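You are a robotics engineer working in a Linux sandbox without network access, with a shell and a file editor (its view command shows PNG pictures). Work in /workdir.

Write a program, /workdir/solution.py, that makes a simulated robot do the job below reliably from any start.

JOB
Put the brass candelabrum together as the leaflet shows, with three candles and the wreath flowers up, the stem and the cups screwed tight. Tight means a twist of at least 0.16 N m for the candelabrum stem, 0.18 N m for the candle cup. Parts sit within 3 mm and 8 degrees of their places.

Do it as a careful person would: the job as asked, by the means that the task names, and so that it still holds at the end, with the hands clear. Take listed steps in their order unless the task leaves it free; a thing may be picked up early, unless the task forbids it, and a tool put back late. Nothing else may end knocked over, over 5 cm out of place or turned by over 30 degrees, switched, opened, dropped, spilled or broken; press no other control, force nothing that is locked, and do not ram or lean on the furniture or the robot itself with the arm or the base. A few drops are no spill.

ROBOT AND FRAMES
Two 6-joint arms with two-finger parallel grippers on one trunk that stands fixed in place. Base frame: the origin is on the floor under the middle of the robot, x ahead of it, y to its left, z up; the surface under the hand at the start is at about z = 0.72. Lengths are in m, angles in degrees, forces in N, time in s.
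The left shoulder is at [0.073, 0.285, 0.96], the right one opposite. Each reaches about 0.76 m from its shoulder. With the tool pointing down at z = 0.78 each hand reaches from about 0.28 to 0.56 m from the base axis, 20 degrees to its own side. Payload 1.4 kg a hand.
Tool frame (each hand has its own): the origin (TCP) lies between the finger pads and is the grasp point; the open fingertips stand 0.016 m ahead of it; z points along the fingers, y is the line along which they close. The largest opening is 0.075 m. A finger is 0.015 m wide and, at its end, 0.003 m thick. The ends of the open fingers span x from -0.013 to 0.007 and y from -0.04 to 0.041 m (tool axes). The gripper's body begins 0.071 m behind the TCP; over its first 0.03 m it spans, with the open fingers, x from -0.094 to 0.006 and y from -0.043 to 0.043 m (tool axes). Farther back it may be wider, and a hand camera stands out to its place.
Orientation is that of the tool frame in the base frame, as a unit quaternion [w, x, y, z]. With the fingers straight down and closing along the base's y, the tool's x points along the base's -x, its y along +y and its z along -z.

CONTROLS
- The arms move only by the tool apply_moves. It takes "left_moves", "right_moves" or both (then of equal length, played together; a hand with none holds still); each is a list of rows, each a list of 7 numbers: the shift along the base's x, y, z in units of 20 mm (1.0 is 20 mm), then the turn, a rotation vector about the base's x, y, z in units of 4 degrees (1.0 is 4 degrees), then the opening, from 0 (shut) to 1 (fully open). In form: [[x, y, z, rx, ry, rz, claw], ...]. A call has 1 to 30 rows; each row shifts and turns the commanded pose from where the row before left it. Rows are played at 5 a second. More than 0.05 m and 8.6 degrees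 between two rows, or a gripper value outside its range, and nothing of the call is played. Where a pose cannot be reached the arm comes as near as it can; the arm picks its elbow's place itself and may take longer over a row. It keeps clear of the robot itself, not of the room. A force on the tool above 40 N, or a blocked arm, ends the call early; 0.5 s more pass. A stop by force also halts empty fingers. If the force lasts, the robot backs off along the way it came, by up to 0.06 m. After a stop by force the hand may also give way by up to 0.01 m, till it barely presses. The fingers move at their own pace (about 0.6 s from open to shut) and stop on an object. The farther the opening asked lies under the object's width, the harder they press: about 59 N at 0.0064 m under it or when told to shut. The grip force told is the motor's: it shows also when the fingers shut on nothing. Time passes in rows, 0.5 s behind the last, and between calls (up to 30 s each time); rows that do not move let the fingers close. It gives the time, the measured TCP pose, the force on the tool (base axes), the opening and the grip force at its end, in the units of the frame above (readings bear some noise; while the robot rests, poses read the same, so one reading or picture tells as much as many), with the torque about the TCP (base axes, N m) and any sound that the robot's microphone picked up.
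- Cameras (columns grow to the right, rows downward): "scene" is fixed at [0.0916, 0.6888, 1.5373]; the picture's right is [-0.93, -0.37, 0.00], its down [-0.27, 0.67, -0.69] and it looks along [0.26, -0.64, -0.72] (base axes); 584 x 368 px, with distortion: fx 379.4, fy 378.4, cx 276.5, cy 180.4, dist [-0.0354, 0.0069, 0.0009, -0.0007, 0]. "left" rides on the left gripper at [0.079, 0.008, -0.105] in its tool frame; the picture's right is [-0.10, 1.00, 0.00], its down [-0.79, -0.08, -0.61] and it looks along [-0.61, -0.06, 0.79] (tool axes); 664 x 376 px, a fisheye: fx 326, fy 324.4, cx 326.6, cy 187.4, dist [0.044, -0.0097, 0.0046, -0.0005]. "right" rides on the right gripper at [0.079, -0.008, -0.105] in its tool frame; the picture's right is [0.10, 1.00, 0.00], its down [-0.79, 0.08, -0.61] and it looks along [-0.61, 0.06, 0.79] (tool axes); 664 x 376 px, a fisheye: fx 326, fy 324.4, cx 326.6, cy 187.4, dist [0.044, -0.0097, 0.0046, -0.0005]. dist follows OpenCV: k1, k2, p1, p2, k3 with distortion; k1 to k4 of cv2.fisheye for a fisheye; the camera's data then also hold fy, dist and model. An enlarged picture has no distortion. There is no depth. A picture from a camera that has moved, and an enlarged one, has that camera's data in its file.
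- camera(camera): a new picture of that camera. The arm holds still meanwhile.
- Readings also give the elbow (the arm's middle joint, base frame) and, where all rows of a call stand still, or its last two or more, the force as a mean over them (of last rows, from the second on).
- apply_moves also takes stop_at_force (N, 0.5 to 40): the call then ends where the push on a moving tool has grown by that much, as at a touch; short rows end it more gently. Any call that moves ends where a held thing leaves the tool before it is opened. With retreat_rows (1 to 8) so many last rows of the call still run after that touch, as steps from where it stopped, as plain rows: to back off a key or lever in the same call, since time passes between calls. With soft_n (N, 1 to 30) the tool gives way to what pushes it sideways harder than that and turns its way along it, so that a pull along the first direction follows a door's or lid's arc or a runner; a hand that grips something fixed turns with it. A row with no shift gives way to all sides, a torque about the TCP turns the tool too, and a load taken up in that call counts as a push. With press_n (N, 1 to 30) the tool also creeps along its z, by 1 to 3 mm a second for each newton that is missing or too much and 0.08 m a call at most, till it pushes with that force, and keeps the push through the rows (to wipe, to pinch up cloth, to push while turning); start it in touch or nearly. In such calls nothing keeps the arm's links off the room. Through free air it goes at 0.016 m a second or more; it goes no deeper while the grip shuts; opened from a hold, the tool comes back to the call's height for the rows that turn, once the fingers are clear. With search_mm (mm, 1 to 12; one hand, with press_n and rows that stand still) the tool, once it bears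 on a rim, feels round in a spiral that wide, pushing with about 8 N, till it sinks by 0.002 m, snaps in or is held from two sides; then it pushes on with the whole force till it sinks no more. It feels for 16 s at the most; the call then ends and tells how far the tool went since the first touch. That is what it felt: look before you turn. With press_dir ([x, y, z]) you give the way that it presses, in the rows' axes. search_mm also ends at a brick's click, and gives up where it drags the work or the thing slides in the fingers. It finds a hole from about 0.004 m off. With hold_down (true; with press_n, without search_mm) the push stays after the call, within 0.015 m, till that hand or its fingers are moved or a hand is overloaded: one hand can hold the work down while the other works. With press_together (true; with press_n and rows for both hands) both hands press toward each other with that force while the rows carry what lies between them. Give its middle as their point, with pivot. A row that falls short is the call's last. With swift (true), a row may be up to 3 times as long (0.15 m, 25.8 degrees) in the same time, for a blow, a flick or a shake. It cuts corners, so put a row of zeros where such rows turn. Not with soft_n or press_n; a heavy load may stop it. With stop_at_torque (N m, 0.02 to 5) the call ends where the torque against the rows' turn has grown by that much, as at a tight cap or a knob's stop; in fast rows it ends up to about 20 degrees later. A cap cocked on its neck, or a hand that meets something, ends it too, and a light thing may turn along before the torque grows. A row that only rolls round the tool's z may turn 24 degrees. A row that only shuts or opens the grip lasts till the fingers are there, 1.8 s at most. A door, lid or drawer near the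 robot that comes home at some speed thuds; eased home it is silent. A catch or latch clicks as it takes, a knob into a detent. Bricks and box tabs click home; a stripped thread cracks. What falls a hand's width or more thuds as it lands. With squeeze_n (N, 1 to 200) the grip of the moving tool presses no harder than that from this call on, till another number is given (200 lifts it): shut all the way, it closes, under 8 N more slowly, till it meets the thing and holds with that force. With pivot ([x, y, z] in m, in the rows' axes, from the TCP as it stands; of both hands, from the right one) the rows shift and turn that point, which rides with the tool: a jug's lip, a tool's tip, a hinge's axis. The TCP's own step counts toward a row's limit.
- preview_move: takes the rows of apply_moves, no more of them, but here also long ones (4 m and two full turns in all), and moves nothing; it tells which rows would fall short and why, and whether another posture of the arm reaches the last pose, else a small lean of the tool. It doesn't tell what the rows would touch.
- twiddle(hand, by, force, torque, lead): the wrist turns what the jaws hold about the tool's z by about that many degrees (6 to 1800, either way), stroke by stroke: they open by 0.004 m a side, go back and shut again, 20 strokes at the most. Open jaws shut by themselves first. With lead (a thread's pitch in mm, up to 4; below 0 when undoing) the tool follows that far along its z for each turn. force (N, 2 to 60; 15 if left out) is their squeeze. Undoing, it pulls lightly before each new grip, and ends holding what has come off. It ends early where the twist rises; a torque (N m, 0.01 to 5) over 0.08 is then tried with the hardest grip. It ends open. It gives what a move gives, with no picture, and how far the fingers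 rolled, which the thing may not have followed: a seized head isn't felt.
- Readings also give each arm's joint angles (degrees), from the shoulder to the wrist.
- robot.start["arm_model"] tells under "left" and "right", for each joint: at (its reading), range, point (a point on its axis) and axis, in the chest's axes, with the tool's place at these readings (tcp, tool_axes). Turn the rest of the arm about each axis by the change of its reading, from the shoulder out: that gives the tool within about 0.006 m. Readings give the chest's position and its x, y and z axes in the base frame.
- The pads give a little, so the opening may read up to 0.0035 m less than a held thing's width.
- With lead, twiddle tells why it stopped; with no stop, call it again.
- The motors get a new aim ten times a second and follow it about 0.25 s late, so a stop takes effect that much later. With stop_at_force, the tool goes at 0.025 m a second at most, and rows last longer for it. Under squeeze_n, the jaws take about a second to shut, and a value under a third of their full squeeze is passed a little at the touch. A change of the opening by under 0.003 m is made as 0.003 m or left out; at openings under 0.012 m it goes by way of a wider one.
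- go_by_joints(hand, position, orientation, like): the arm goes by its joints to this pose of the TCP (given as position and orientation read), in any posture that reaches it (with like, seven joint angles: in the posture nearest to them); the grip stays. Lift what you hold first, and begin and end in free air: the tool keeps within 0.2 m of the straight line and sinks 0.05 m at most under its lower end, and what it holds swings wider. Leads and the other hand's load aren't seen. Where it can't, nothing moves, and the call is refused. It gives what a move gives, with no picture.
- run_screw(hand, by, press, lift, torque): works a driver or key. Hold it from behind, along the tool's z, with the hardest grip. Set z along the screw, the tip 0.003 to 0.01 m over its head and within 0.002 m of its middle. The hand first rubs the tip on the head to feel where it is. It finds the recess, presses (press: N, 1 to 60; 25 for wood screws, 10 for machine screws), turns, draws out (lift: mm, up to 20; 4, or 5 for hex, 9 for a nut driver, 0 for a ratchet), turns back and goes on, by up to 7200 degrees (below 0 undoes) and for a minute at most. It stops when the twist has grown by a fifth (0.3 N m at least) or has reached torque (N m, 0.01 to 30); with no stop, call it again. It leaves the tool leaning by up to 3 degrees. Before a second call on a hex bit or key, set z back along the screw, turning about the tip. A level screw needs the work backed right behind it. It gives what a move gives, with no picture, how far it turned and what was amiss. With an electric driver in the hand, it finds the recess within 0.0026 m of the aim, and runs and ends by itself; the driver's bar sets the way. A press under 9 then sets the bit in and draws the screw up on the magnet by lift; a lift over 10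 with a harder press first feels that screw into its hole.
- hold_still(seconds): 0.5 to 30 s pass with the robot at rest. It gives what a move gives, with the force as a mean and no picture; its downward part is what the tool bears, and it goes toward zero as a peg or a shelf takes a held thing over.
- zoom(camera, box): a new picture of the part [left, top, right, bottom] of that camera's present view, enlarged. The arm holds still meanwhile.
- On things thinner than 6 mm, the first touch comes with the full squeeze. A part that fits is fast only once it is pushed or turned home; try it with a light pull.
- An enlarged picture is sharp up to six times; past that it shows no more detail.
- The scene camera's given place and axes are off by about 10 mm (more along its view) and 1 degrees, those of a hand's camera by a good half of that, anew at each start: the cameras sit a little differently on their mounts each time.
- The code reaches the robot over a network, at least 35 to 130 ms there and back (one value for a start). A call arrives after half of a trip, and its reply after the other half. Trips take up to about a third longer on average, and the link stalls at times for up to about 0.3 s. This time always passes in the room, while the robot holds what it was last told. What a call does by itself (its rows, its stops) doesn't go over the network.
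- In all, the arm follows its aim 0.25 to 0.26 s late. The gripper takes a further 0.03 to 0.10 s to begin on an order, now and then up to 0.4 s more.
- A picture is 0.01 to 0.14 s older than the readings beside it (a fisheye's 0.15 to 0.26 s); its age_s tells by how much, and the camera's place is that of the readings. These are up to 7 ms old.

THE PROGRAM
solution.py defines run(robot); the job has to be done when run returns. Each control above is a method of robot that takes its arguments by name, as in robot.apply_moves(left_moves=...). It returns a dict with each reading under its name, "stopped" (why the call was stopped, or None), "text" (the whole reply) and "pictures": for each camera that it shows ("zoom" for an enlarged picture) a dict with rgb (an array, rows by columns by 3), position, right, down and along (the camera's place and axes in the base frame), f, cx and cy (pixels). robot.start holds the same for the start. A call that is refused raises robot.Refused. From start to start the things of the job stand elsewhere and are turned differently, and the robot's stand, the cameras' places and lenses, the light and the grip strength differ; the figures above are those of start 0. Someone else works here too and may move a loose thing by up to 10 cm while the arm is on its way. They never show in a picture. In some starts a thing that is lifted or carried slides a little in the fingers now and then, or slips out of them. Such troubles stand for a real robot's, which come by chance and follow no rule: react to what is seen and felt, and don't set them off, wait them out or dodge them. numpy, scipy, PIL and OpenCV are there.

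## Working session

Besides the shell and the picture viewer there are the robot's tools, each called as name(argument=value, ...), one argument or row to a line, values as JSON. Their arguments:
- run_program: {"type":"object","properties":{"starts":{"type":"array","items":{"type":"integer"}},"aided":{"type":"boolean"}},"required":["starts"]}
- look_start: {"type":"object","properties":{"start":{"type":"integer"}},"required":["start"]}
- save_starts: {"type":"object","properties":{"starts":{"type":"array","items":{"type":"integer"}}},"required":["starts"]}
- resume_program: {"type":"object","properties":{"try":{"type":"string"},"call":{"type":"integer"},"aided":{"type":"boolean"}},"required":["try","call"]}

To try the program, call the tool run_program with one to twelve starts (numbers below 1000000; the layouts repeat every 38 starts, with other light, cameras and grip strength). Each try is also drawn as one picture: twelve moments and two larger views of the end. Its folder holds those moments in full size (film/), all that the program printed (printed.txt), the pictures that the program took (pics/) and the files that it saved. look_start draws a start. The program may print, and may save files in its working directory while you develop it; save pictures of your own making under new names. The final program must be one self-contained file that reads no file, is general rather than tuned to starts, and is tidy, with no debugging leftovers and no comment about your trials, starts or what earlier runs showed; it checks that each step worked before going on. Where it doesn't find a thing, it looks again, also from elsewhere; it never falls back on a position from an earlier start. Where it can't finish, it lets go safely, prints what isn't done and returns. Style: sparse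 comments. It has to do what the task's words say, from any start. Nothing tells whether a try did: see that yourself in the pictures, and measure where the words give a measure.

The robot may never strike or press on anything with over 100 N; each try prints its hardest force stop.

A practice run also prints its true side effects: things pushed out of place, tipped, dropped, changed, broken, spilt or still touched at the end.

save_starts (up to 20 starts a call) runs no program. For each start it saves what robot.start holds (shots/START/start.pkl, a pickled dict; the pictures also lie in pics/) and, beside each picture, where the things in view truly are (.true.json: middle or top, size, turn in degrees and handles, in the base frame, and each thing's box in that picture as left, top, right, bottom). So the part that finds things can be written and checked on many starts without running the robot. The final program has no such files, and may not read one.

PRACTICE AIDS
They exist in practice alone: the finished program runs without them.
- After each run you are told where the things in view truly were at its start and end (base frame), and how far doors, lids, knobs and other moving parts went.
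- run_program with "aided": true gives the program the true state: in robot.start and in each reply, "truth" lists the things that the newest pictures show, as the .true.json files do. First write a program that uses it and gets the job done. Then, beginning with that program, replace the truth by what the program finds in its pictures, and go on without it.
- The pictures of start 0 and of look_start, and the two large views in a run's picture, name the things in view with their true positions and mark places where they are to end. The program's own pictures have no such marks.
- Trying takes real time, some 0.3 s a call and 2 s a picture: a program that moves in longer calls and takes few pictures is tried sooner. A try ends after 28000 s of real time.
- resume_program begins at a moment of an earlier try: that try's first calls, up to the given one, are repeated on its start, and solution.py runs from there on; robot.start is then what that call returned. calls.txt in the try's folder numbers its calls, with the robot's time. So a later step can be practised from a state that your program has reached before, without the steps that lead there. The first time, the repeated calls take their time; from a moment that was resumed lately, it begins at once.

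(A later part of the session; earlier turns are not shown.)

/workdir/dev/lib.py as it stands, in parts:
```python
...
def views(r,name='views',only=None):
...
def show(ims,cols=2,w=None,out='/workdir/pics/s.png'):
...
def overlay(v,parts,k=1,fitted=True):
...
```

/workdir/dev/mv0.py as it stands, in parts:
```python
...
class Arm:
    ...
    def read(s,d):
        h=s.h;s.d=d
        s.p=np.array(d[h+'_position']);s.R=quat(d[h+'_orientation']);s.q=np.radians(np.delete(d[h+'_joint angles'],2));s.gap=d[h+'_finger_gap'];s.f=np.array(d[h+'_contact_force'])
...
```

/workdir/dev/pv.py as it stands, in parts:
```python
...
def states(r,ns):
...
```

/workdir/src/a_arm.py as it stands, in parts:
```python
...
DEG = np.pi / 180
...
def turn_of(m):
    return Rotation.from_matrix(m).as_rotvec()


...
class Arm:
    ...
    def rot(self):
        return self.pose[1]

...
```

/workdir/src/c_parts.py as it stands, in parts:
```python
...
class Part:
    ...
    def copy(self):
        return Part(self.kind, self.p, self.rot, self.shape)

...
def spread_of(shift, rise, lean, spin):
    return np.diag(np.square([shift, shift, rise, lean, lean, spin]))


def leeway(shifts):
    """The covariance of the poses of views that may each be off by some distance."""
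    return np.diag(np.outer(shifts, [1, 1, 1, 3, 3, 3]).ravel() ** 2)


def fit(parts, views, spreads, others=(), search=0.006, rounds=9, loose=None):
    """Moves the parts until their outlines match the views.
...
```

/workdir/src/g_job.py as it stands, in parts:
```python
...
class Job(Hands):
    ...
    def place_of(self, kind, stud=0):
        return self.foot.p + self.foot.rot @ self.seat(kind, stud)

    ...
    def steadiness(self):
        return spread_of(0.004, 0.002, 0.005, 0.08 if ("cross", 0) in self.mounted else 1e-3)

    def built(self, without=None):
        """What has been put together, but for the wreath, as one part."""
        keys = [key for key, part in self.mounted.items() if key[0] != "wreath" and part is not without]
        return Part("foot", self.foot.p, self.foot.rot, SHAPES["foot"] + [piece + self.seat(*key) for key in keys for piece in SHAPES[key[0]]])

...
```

View /workdir/pics/s.png

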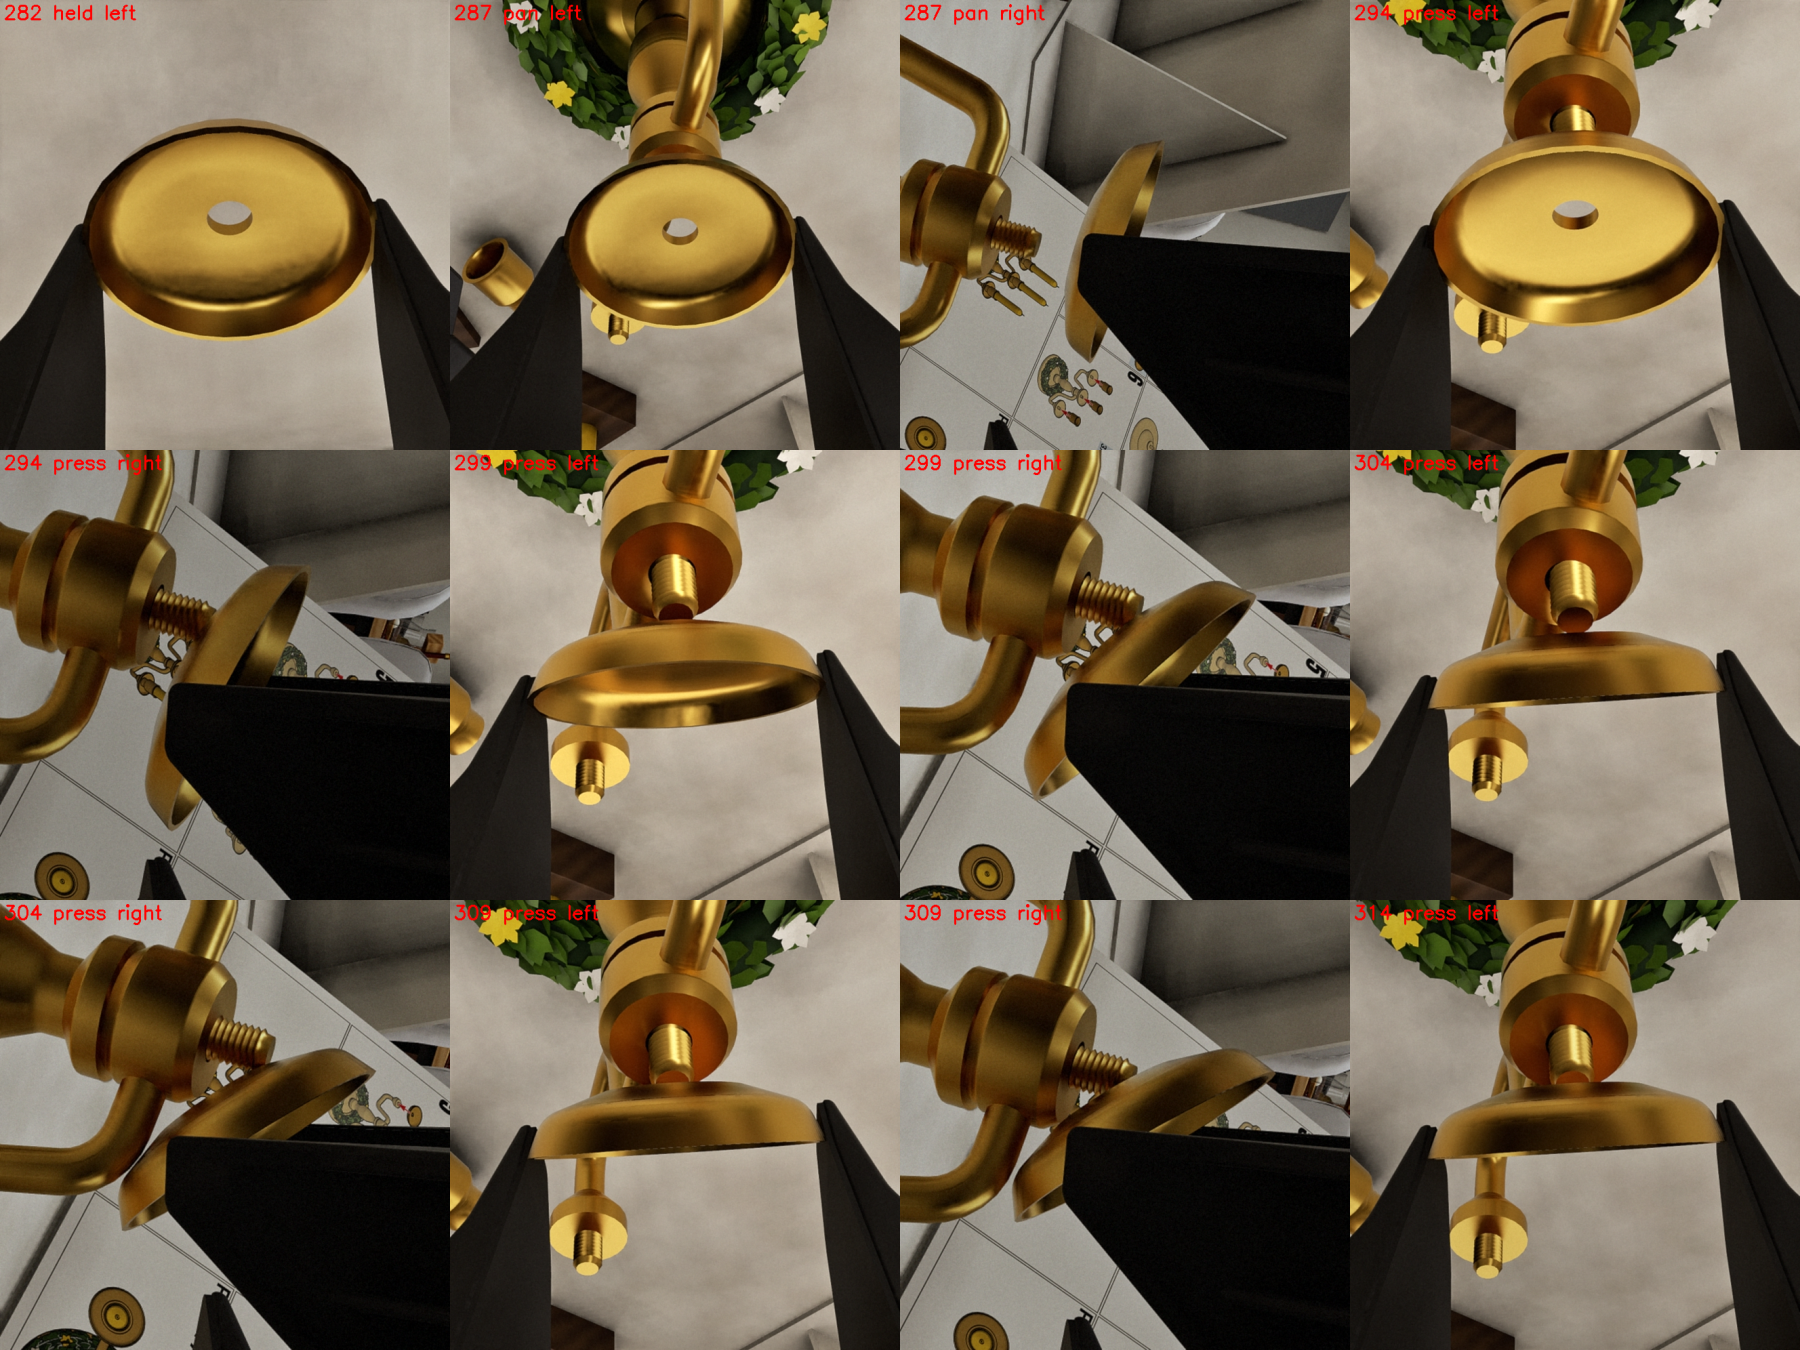

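View /workdir/pics/s2.png

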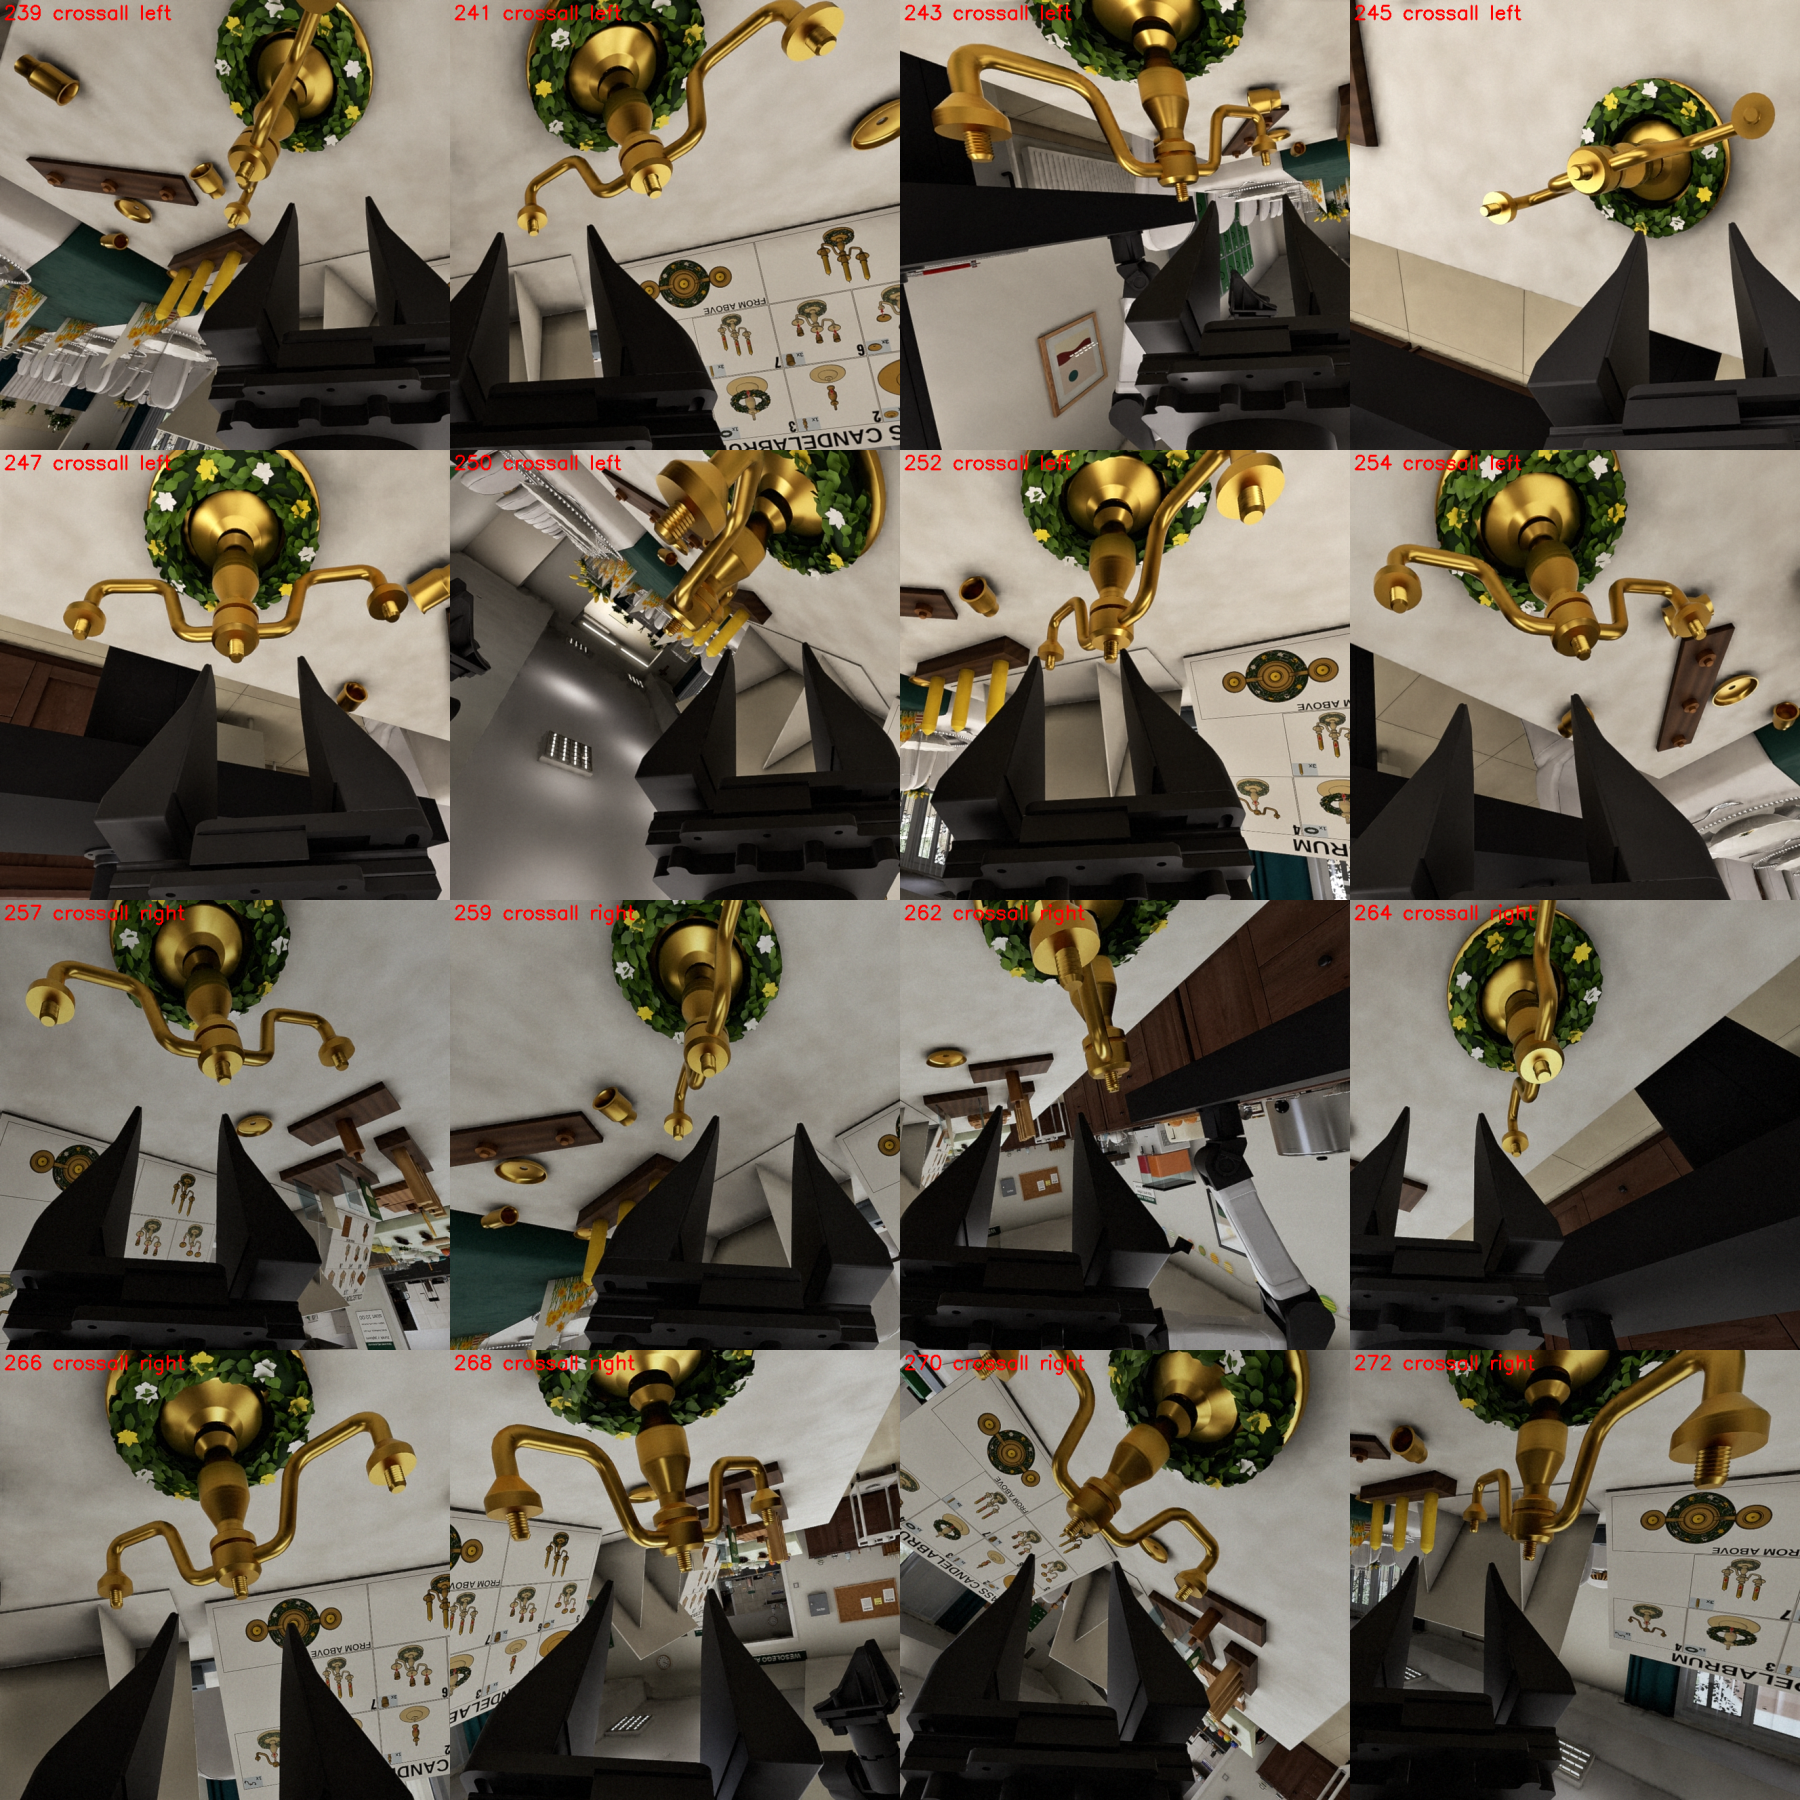

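```bash
cd /workdir && cat > dev/t42.py <<'E'
exec(open('/workdir/dev/pv.py').read().split("if __name__")[0])
r='051_start3';V=views(r);S=states(r,[272,287]);j=S[287]
vs=[v for v in V if v.call==287];arm=j.arms[0]
ims=[overlay(v,[j.built(),arm.part]) for v in vs]
b,p=j.built(),arm.part.copy();others=[o for o in j.parts if o.kind=='wreath']
print(fit([p,b],vs,[spread_of(.003,.003,.05,1e-3),j.steadiness()],others,loose=leeway([1e-5,2e-3])),(b.p-j.foot.p)*1e3)
ims+=[overlay(v,[b,p]) for v in vs]
A=[v for v in V if v.tag=='crossall'];b=j.built()
print(fit([b],A,[j.steadiness()],others,loose=leeway([1.5e-3]*len(A))),(b.p-j.foot.p)*1e3,turn_of(b.rot@j.foot.rot.T)/DEG)
c=j.place_of('cross')
for v in A:
    q=v.fitted[1]@v.rot.T@(c-v.p)+v.fitted[0];print(v.hand,np.round((q-c)*1e3,1),np.round(turn_of(v.fitted[1]@v.rot.T)/DEG,2))
ims+=[overlay(v,[b],2)[:900,100:1328] for v in (A[2],A[13])]
show(ims,2,800)
E
python3 dev/t42.py
```

```text
[0.7049 0.6489] [-0.5058  0.2783  0.1583]
[0.2544] [-2.2056  7.2338  5.3715] [ 0.6849 -1.5903 -0.005 ]
left [ 3.1 -3.9 -3.1] [-0.58  0.16  0.18]
left [-1.7 -3.3  1.6] [-0.18  0.03  0.05]
left [-5.4  2.   3. ] [-0.08  0.39 -0.41]
left [ 4.1 -3.  -2.9] [-0.85 -0.22 -0.16]
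left [-0.4  4.5 -0.4] [0.64 0.21 0.09]
left [-1.5 -0.5  2.5] [-0.15 -0.19  0.02]
left [ 1.1 -2.8 -2.8] [-0.48  0.11  0.58]
left [ 3.1 -2.6 -4.1] [-0.41 -0.31 -0.22]
right [-2.4  3.4  1.3] [ 0.6   0.5  -0.15]
right [ 2.2 -1.3 -2.2] [ 0.02 -0.47 -0.24]
right [1.6 0.3 1.2] [ 0.04  0.04 -0.13]
right [ 4.9 -1.8 -0.4] [-0.16 -0.33 -0.14]
right [-2.7 -1.8  0.8] [ 0.2   0.15 -0.09]
right [-2.5  2.6  2.2] [0.3  0.06 0.22]
right [-0.1  5.4  3. ] [0.56 0.   0.16]
right [-3.5  1.1  0.4] [ 0.36  0.23 -0.29]
```

View /workdir/pics/s.png

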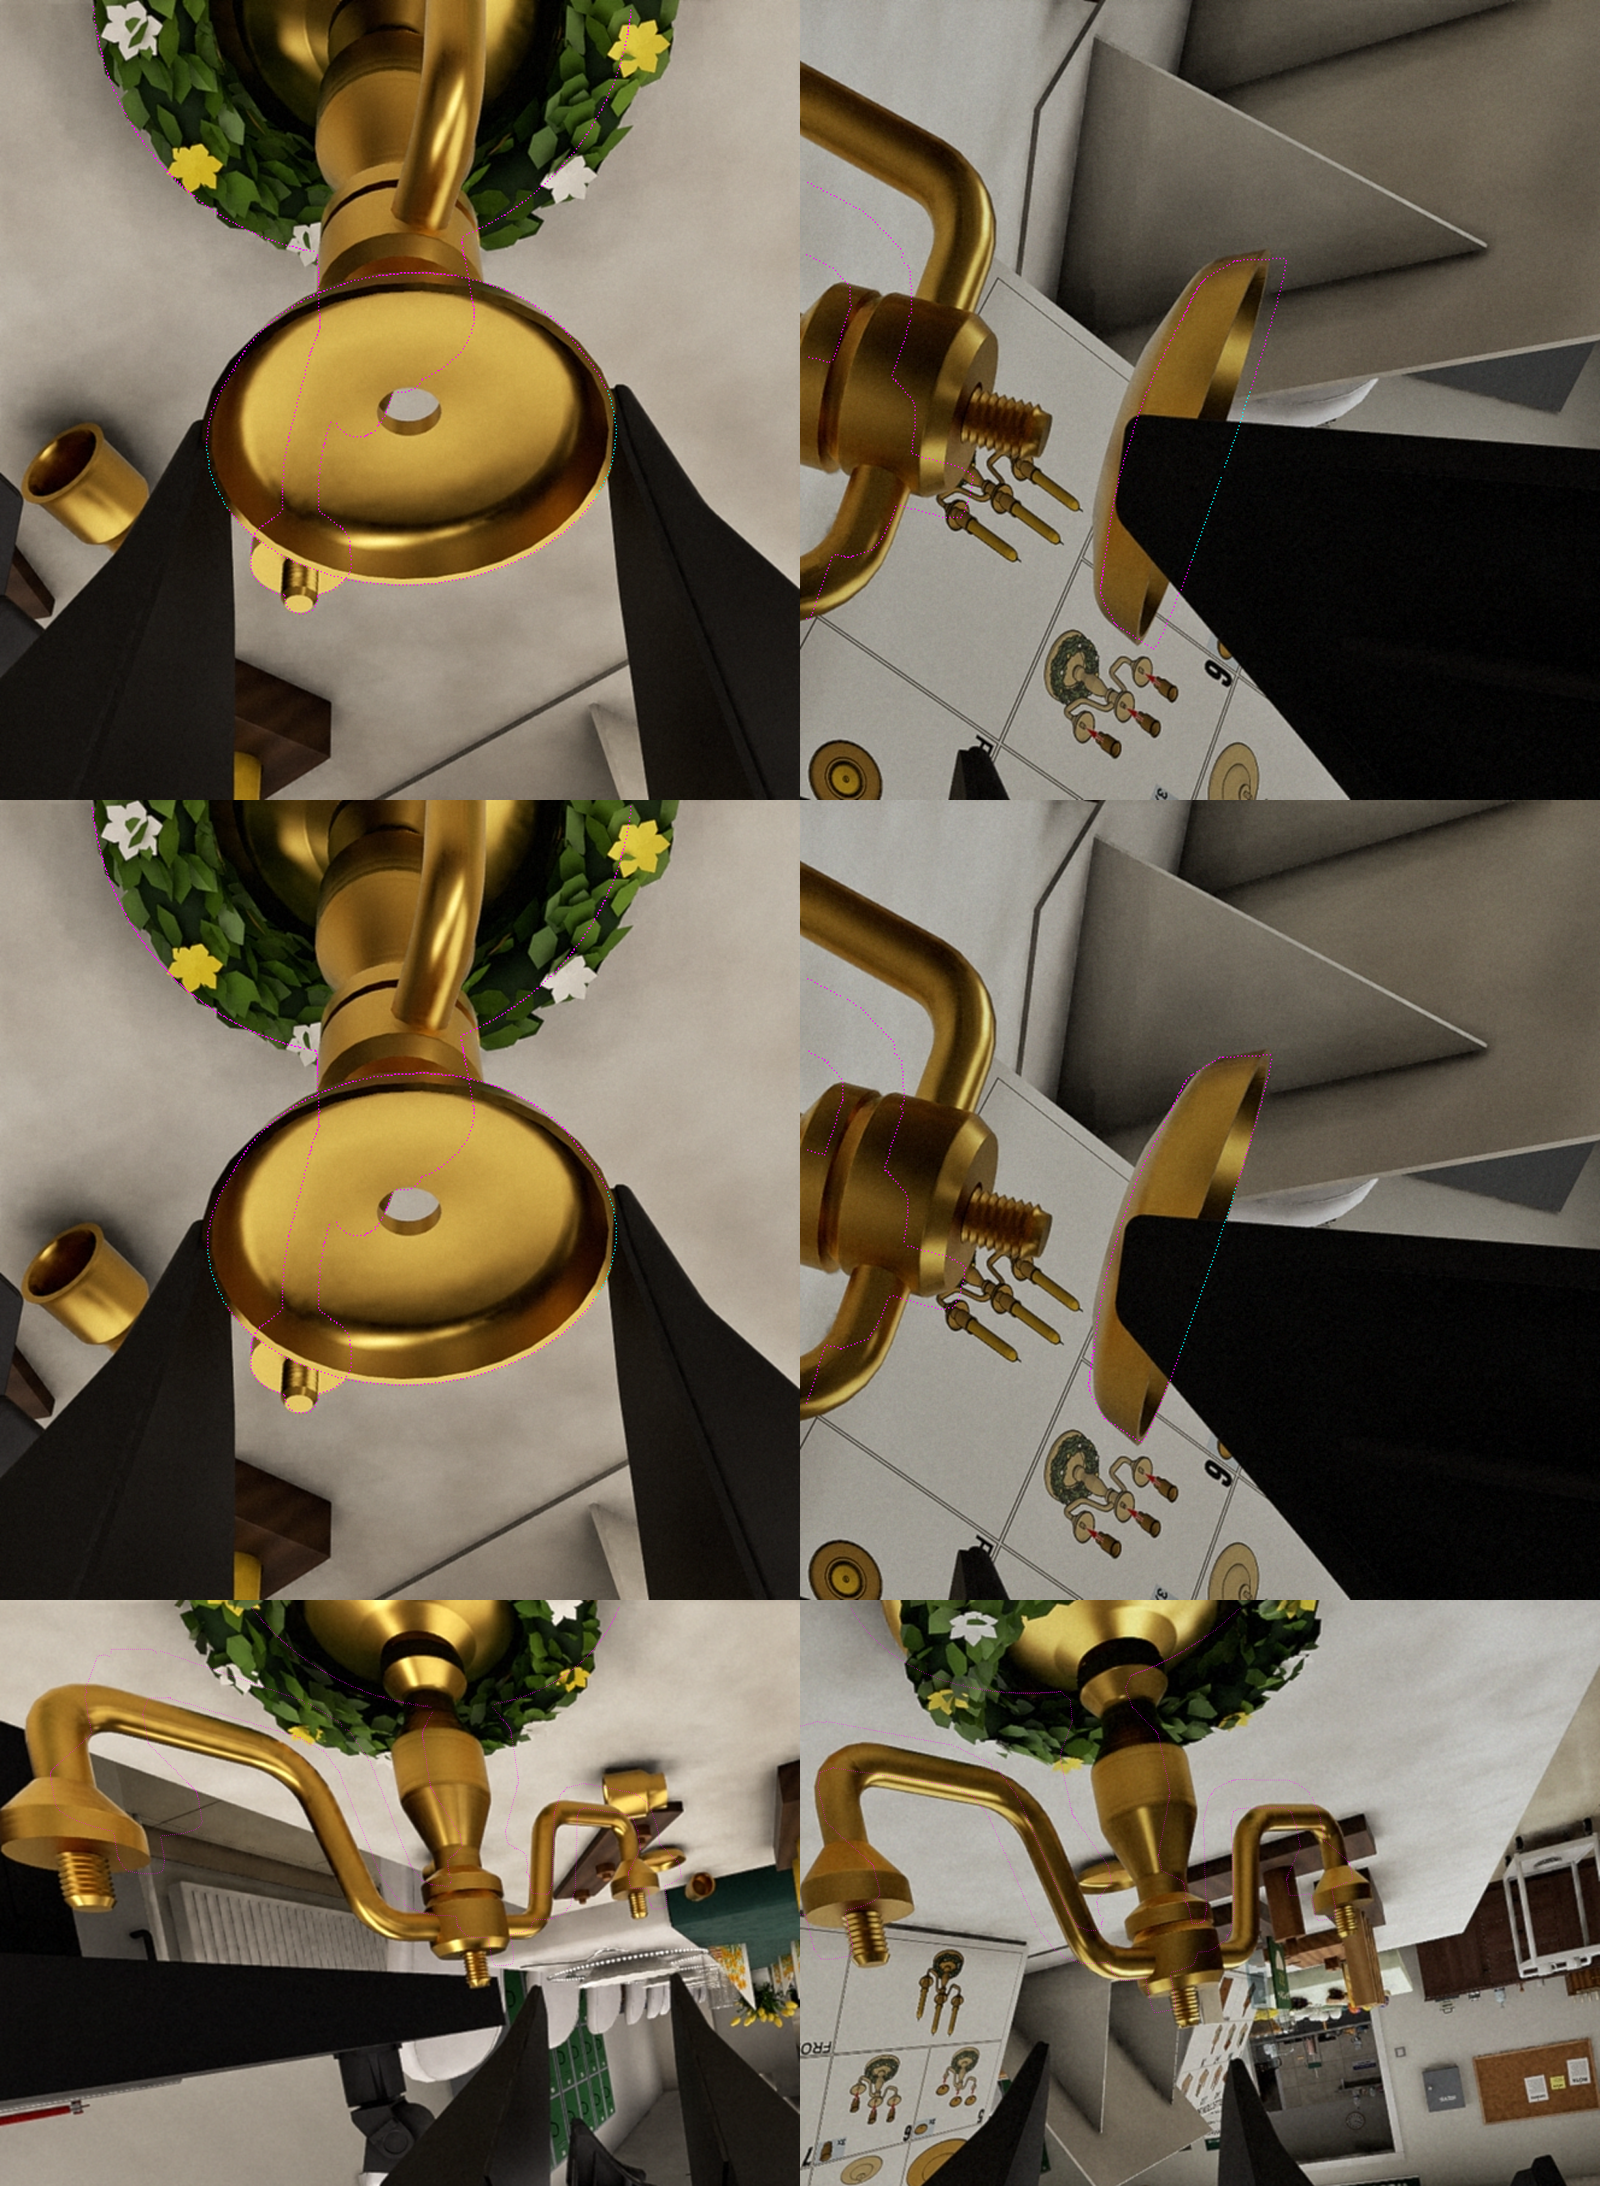

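```bash
cd /workdir && sed -i 's/states(r,\[272,287\]);j=S\[287\]/states(r,[286]);j=S[286]/' dev/t42.py && python3 dev/t42.py
```

```text
[0.6887 0.525 ] [ 6.1117 -1.9386 -2.3681]
[0.6656] [-0.3012 -0.0262 -0.4499] [ 0.0433  0.5421 -0.0434]
left [-0.2 -0.7  0.6] [ 0.06 -0.21 -0.01]
left [ 0.9 -0.5 -1.4] [-0.28  0.21 -0.12]
left [-0.8 -0.9 -0. ] [ 0.11 -0.   -0.34]
left [0.9 0.5 1.4] [ 0.13 -0.14 -0.19]
left [0.2 0.4 0.6] [ 0.19 -0.24  0.03]
left [-0.5 -0.9  1.5] [-0.22 -0.15  0.11]
left [-0.8 -0.2  0.4] [0.32 0.14 0.16]
left [-0.3  0.8 -0.2] [ 0.11  0.17 -0.04]
right [ 0.8  0.5 -1.4] [-0.08 -0.02 -0.1 ]
right [ 0.1  0.4 -1.2] [ 0.04 -0.03 -0.11]
right [ 0.5  0.8 -0.4] [-0.06  0.06  0.03]
right [ 1.1  0.9 -1.2] [-0.05 -0.37 -0.09]
right [ 0.6  0.3 -1.1] [-0.1   0.13  0.14]
right [-0.4  1.1  0. ] [-0.11  0.01 -0.4 ]
right [ 1.5  0.7 -0.5] [-0.1  -0.1   0.11]
right [-0.8 -0.6 -0.5] [-0.07  0.17  0.49]
```

View /workdir/pics/s.png

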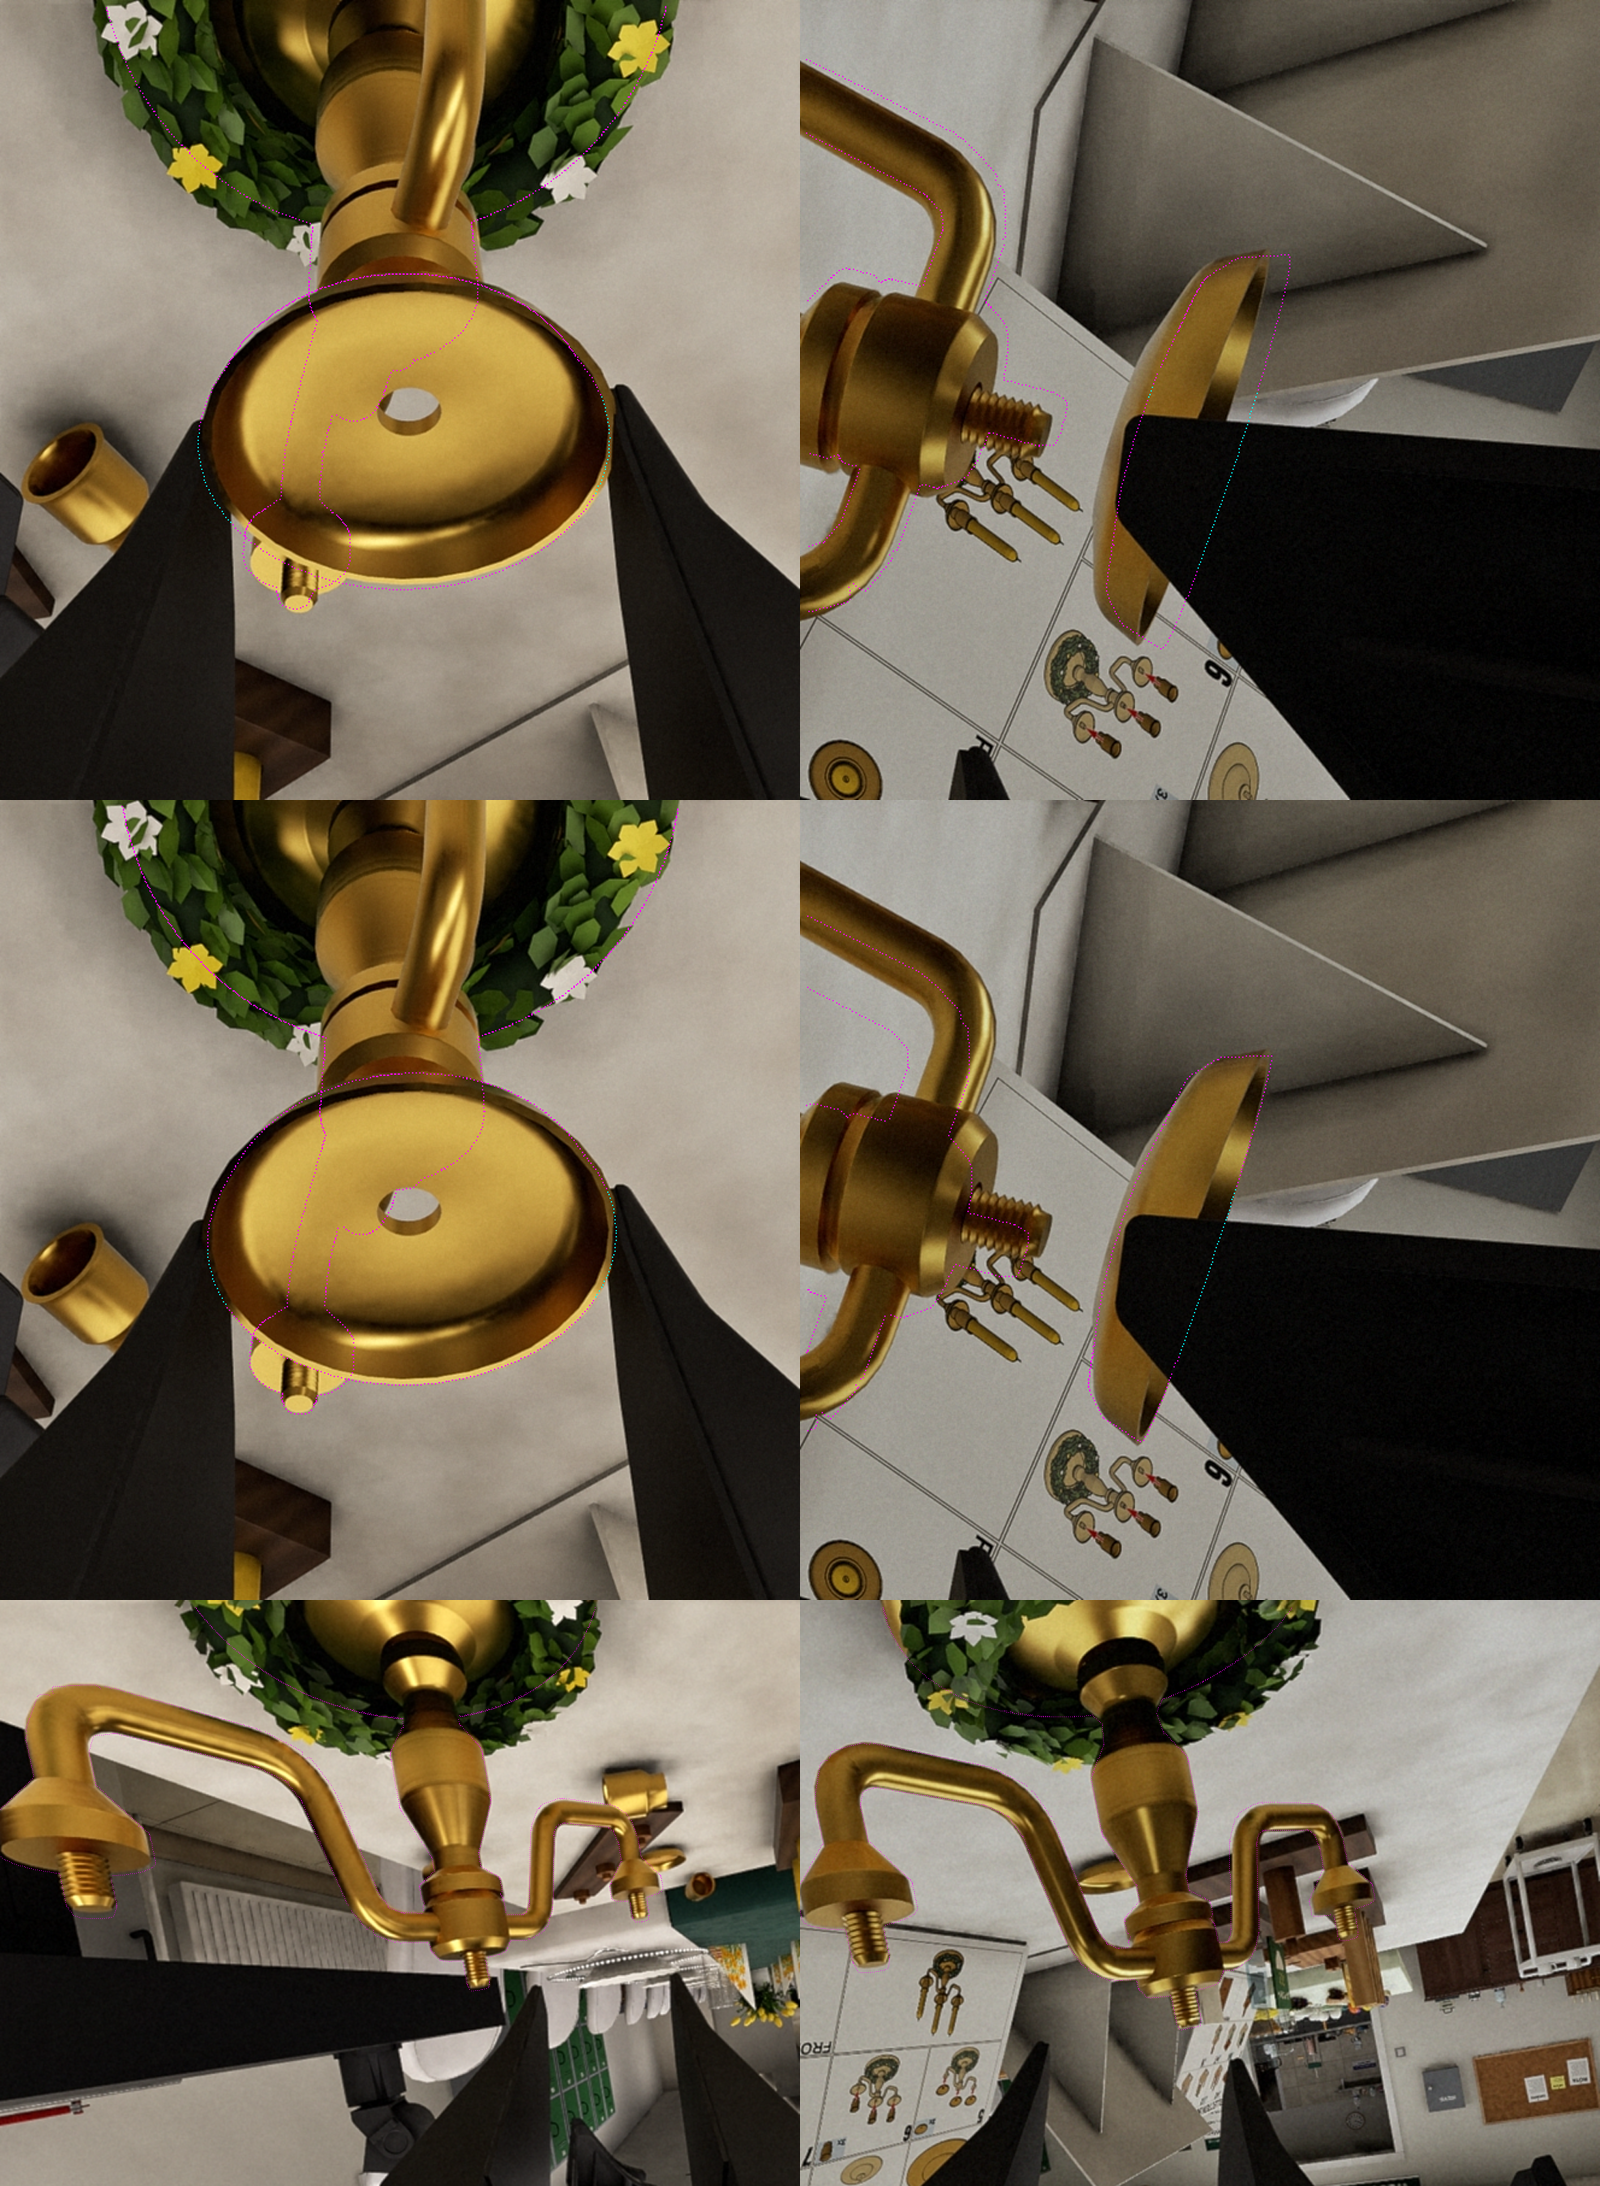

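```bash
cd /workdir && cat dev/ed.py; ls -la runs/*/views*.pkl | awk '{print $5,$9}' | tr '\n' ';'; python3 - <<'E'
exec(open('/workdir/dev/lib.py').read())
for r in ('043','044','045','046','047','048','049','041','040','039'):
    try: print(r,collections.Counter((v.tag,v.k is None) for v in views(r)))
    except Exception as e: print(r,e)
E
```

```text
def sub(p,a,b):
    p='/workdir/src/'+p+'.py' if '/' not in p else p
    s=open(p).read();assert s.count(a)==1,(p,s.count(a),a);open(p,'w').write(s.replace(a,b))
34939525 runs/009_start1/views.pkl;18530046 runs/010_start1/views.pkl;1328279 runs/012_start1/views.pkl;9297952 runs/013_start1/views.pkl;0 runs/014_start1/views.pkl;0 runs/015_start1/views.pkl;0 runs/016_start1/views.pkl;5313114 runs/017_start1/views.pkl;3984836 runs/018_start1/views.pkl;7969672 runs/019_start1/views.pkl;2656563 runs/020_start1/views.pkl;0 runs/021_start1/views.pkl;0 runs/022_start1/views.pkl;0 runs/023_start1/views.pkl;0 runs/024_start1/views.pkl;0 runs/025_start1/views.pkl;0 runs/026_start1/views.pkl;0 runs/027_start1/views.pkl;9297970 runs/028_start1/views.pkl;0 runs/029_start1/views.pkl;0 runs/030_start1/views.pkl;0 runs/031_start1/views.pkl;0 runs/032_start1/views.pkl;0 runs/033_start1/views.pkl;0 runs/034_start1/views.pkl;0 runs/034_start2/views.pkl;0 runs/034_start3/views.pkl;0 runs/035_start1/views.pkl;0 runs/036_start1/views.pkl;0 runs/037_start1/views.pkl;0 runs/038_start1/views.pkl;9297966 runs/039_start1/views.pkl;5313126 runs/040_start1/views.pkl;5313258 runs/041_start1/views.pkl;21130102 runs/042_start0/views.pkl;21130102 runs/042_start2/views.pkl;21130102 runs/042_start4/views.pkl;21130102 runs/042_start6/views.pkl;21130102 runs/042_start7/views.pkl;21130102 runs/042_start8/views.pkl;23909668 runs/043_start1/views.pkl;13283146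 runs/044_start1/views.pkl;1509382 runs/045_start1/views.pkl;0 runs/046_start1/views.pkl;39849439 runs/047_start1/views.pkl;0 runs/048_start1/views.pkl;34536166 runs/049_start1/views.pkl;23192485 runs/051_start3/views00.pkl;043 Counter({('insert', True): 8, ('down', True): 6, ('placed', True): 4})
044 Counter({('insert', True): 4, ('down', True): 4, ('placed', True): 2})
045 Counter({('', False): 2})
046 Counter()
047 Counter({('insert', True): 12, ('down', True): 12, ('placed', True): 6})
048 Counter()
049 Counter({('held', True): 10, ('free', True): 10, ('left35', True): 1, ('left50', True): 1, ('left70', True): 1, ('right35', True): 1, ('right50', True): 1, ('right70', True): 1})
041 Counter({('insert', True): 2, ('down', True): 2})
040 Counter({('insert', True): 4})
039 Counter({('insert', True): 4, ('down', True): 2, ('placed', True): 1})
```

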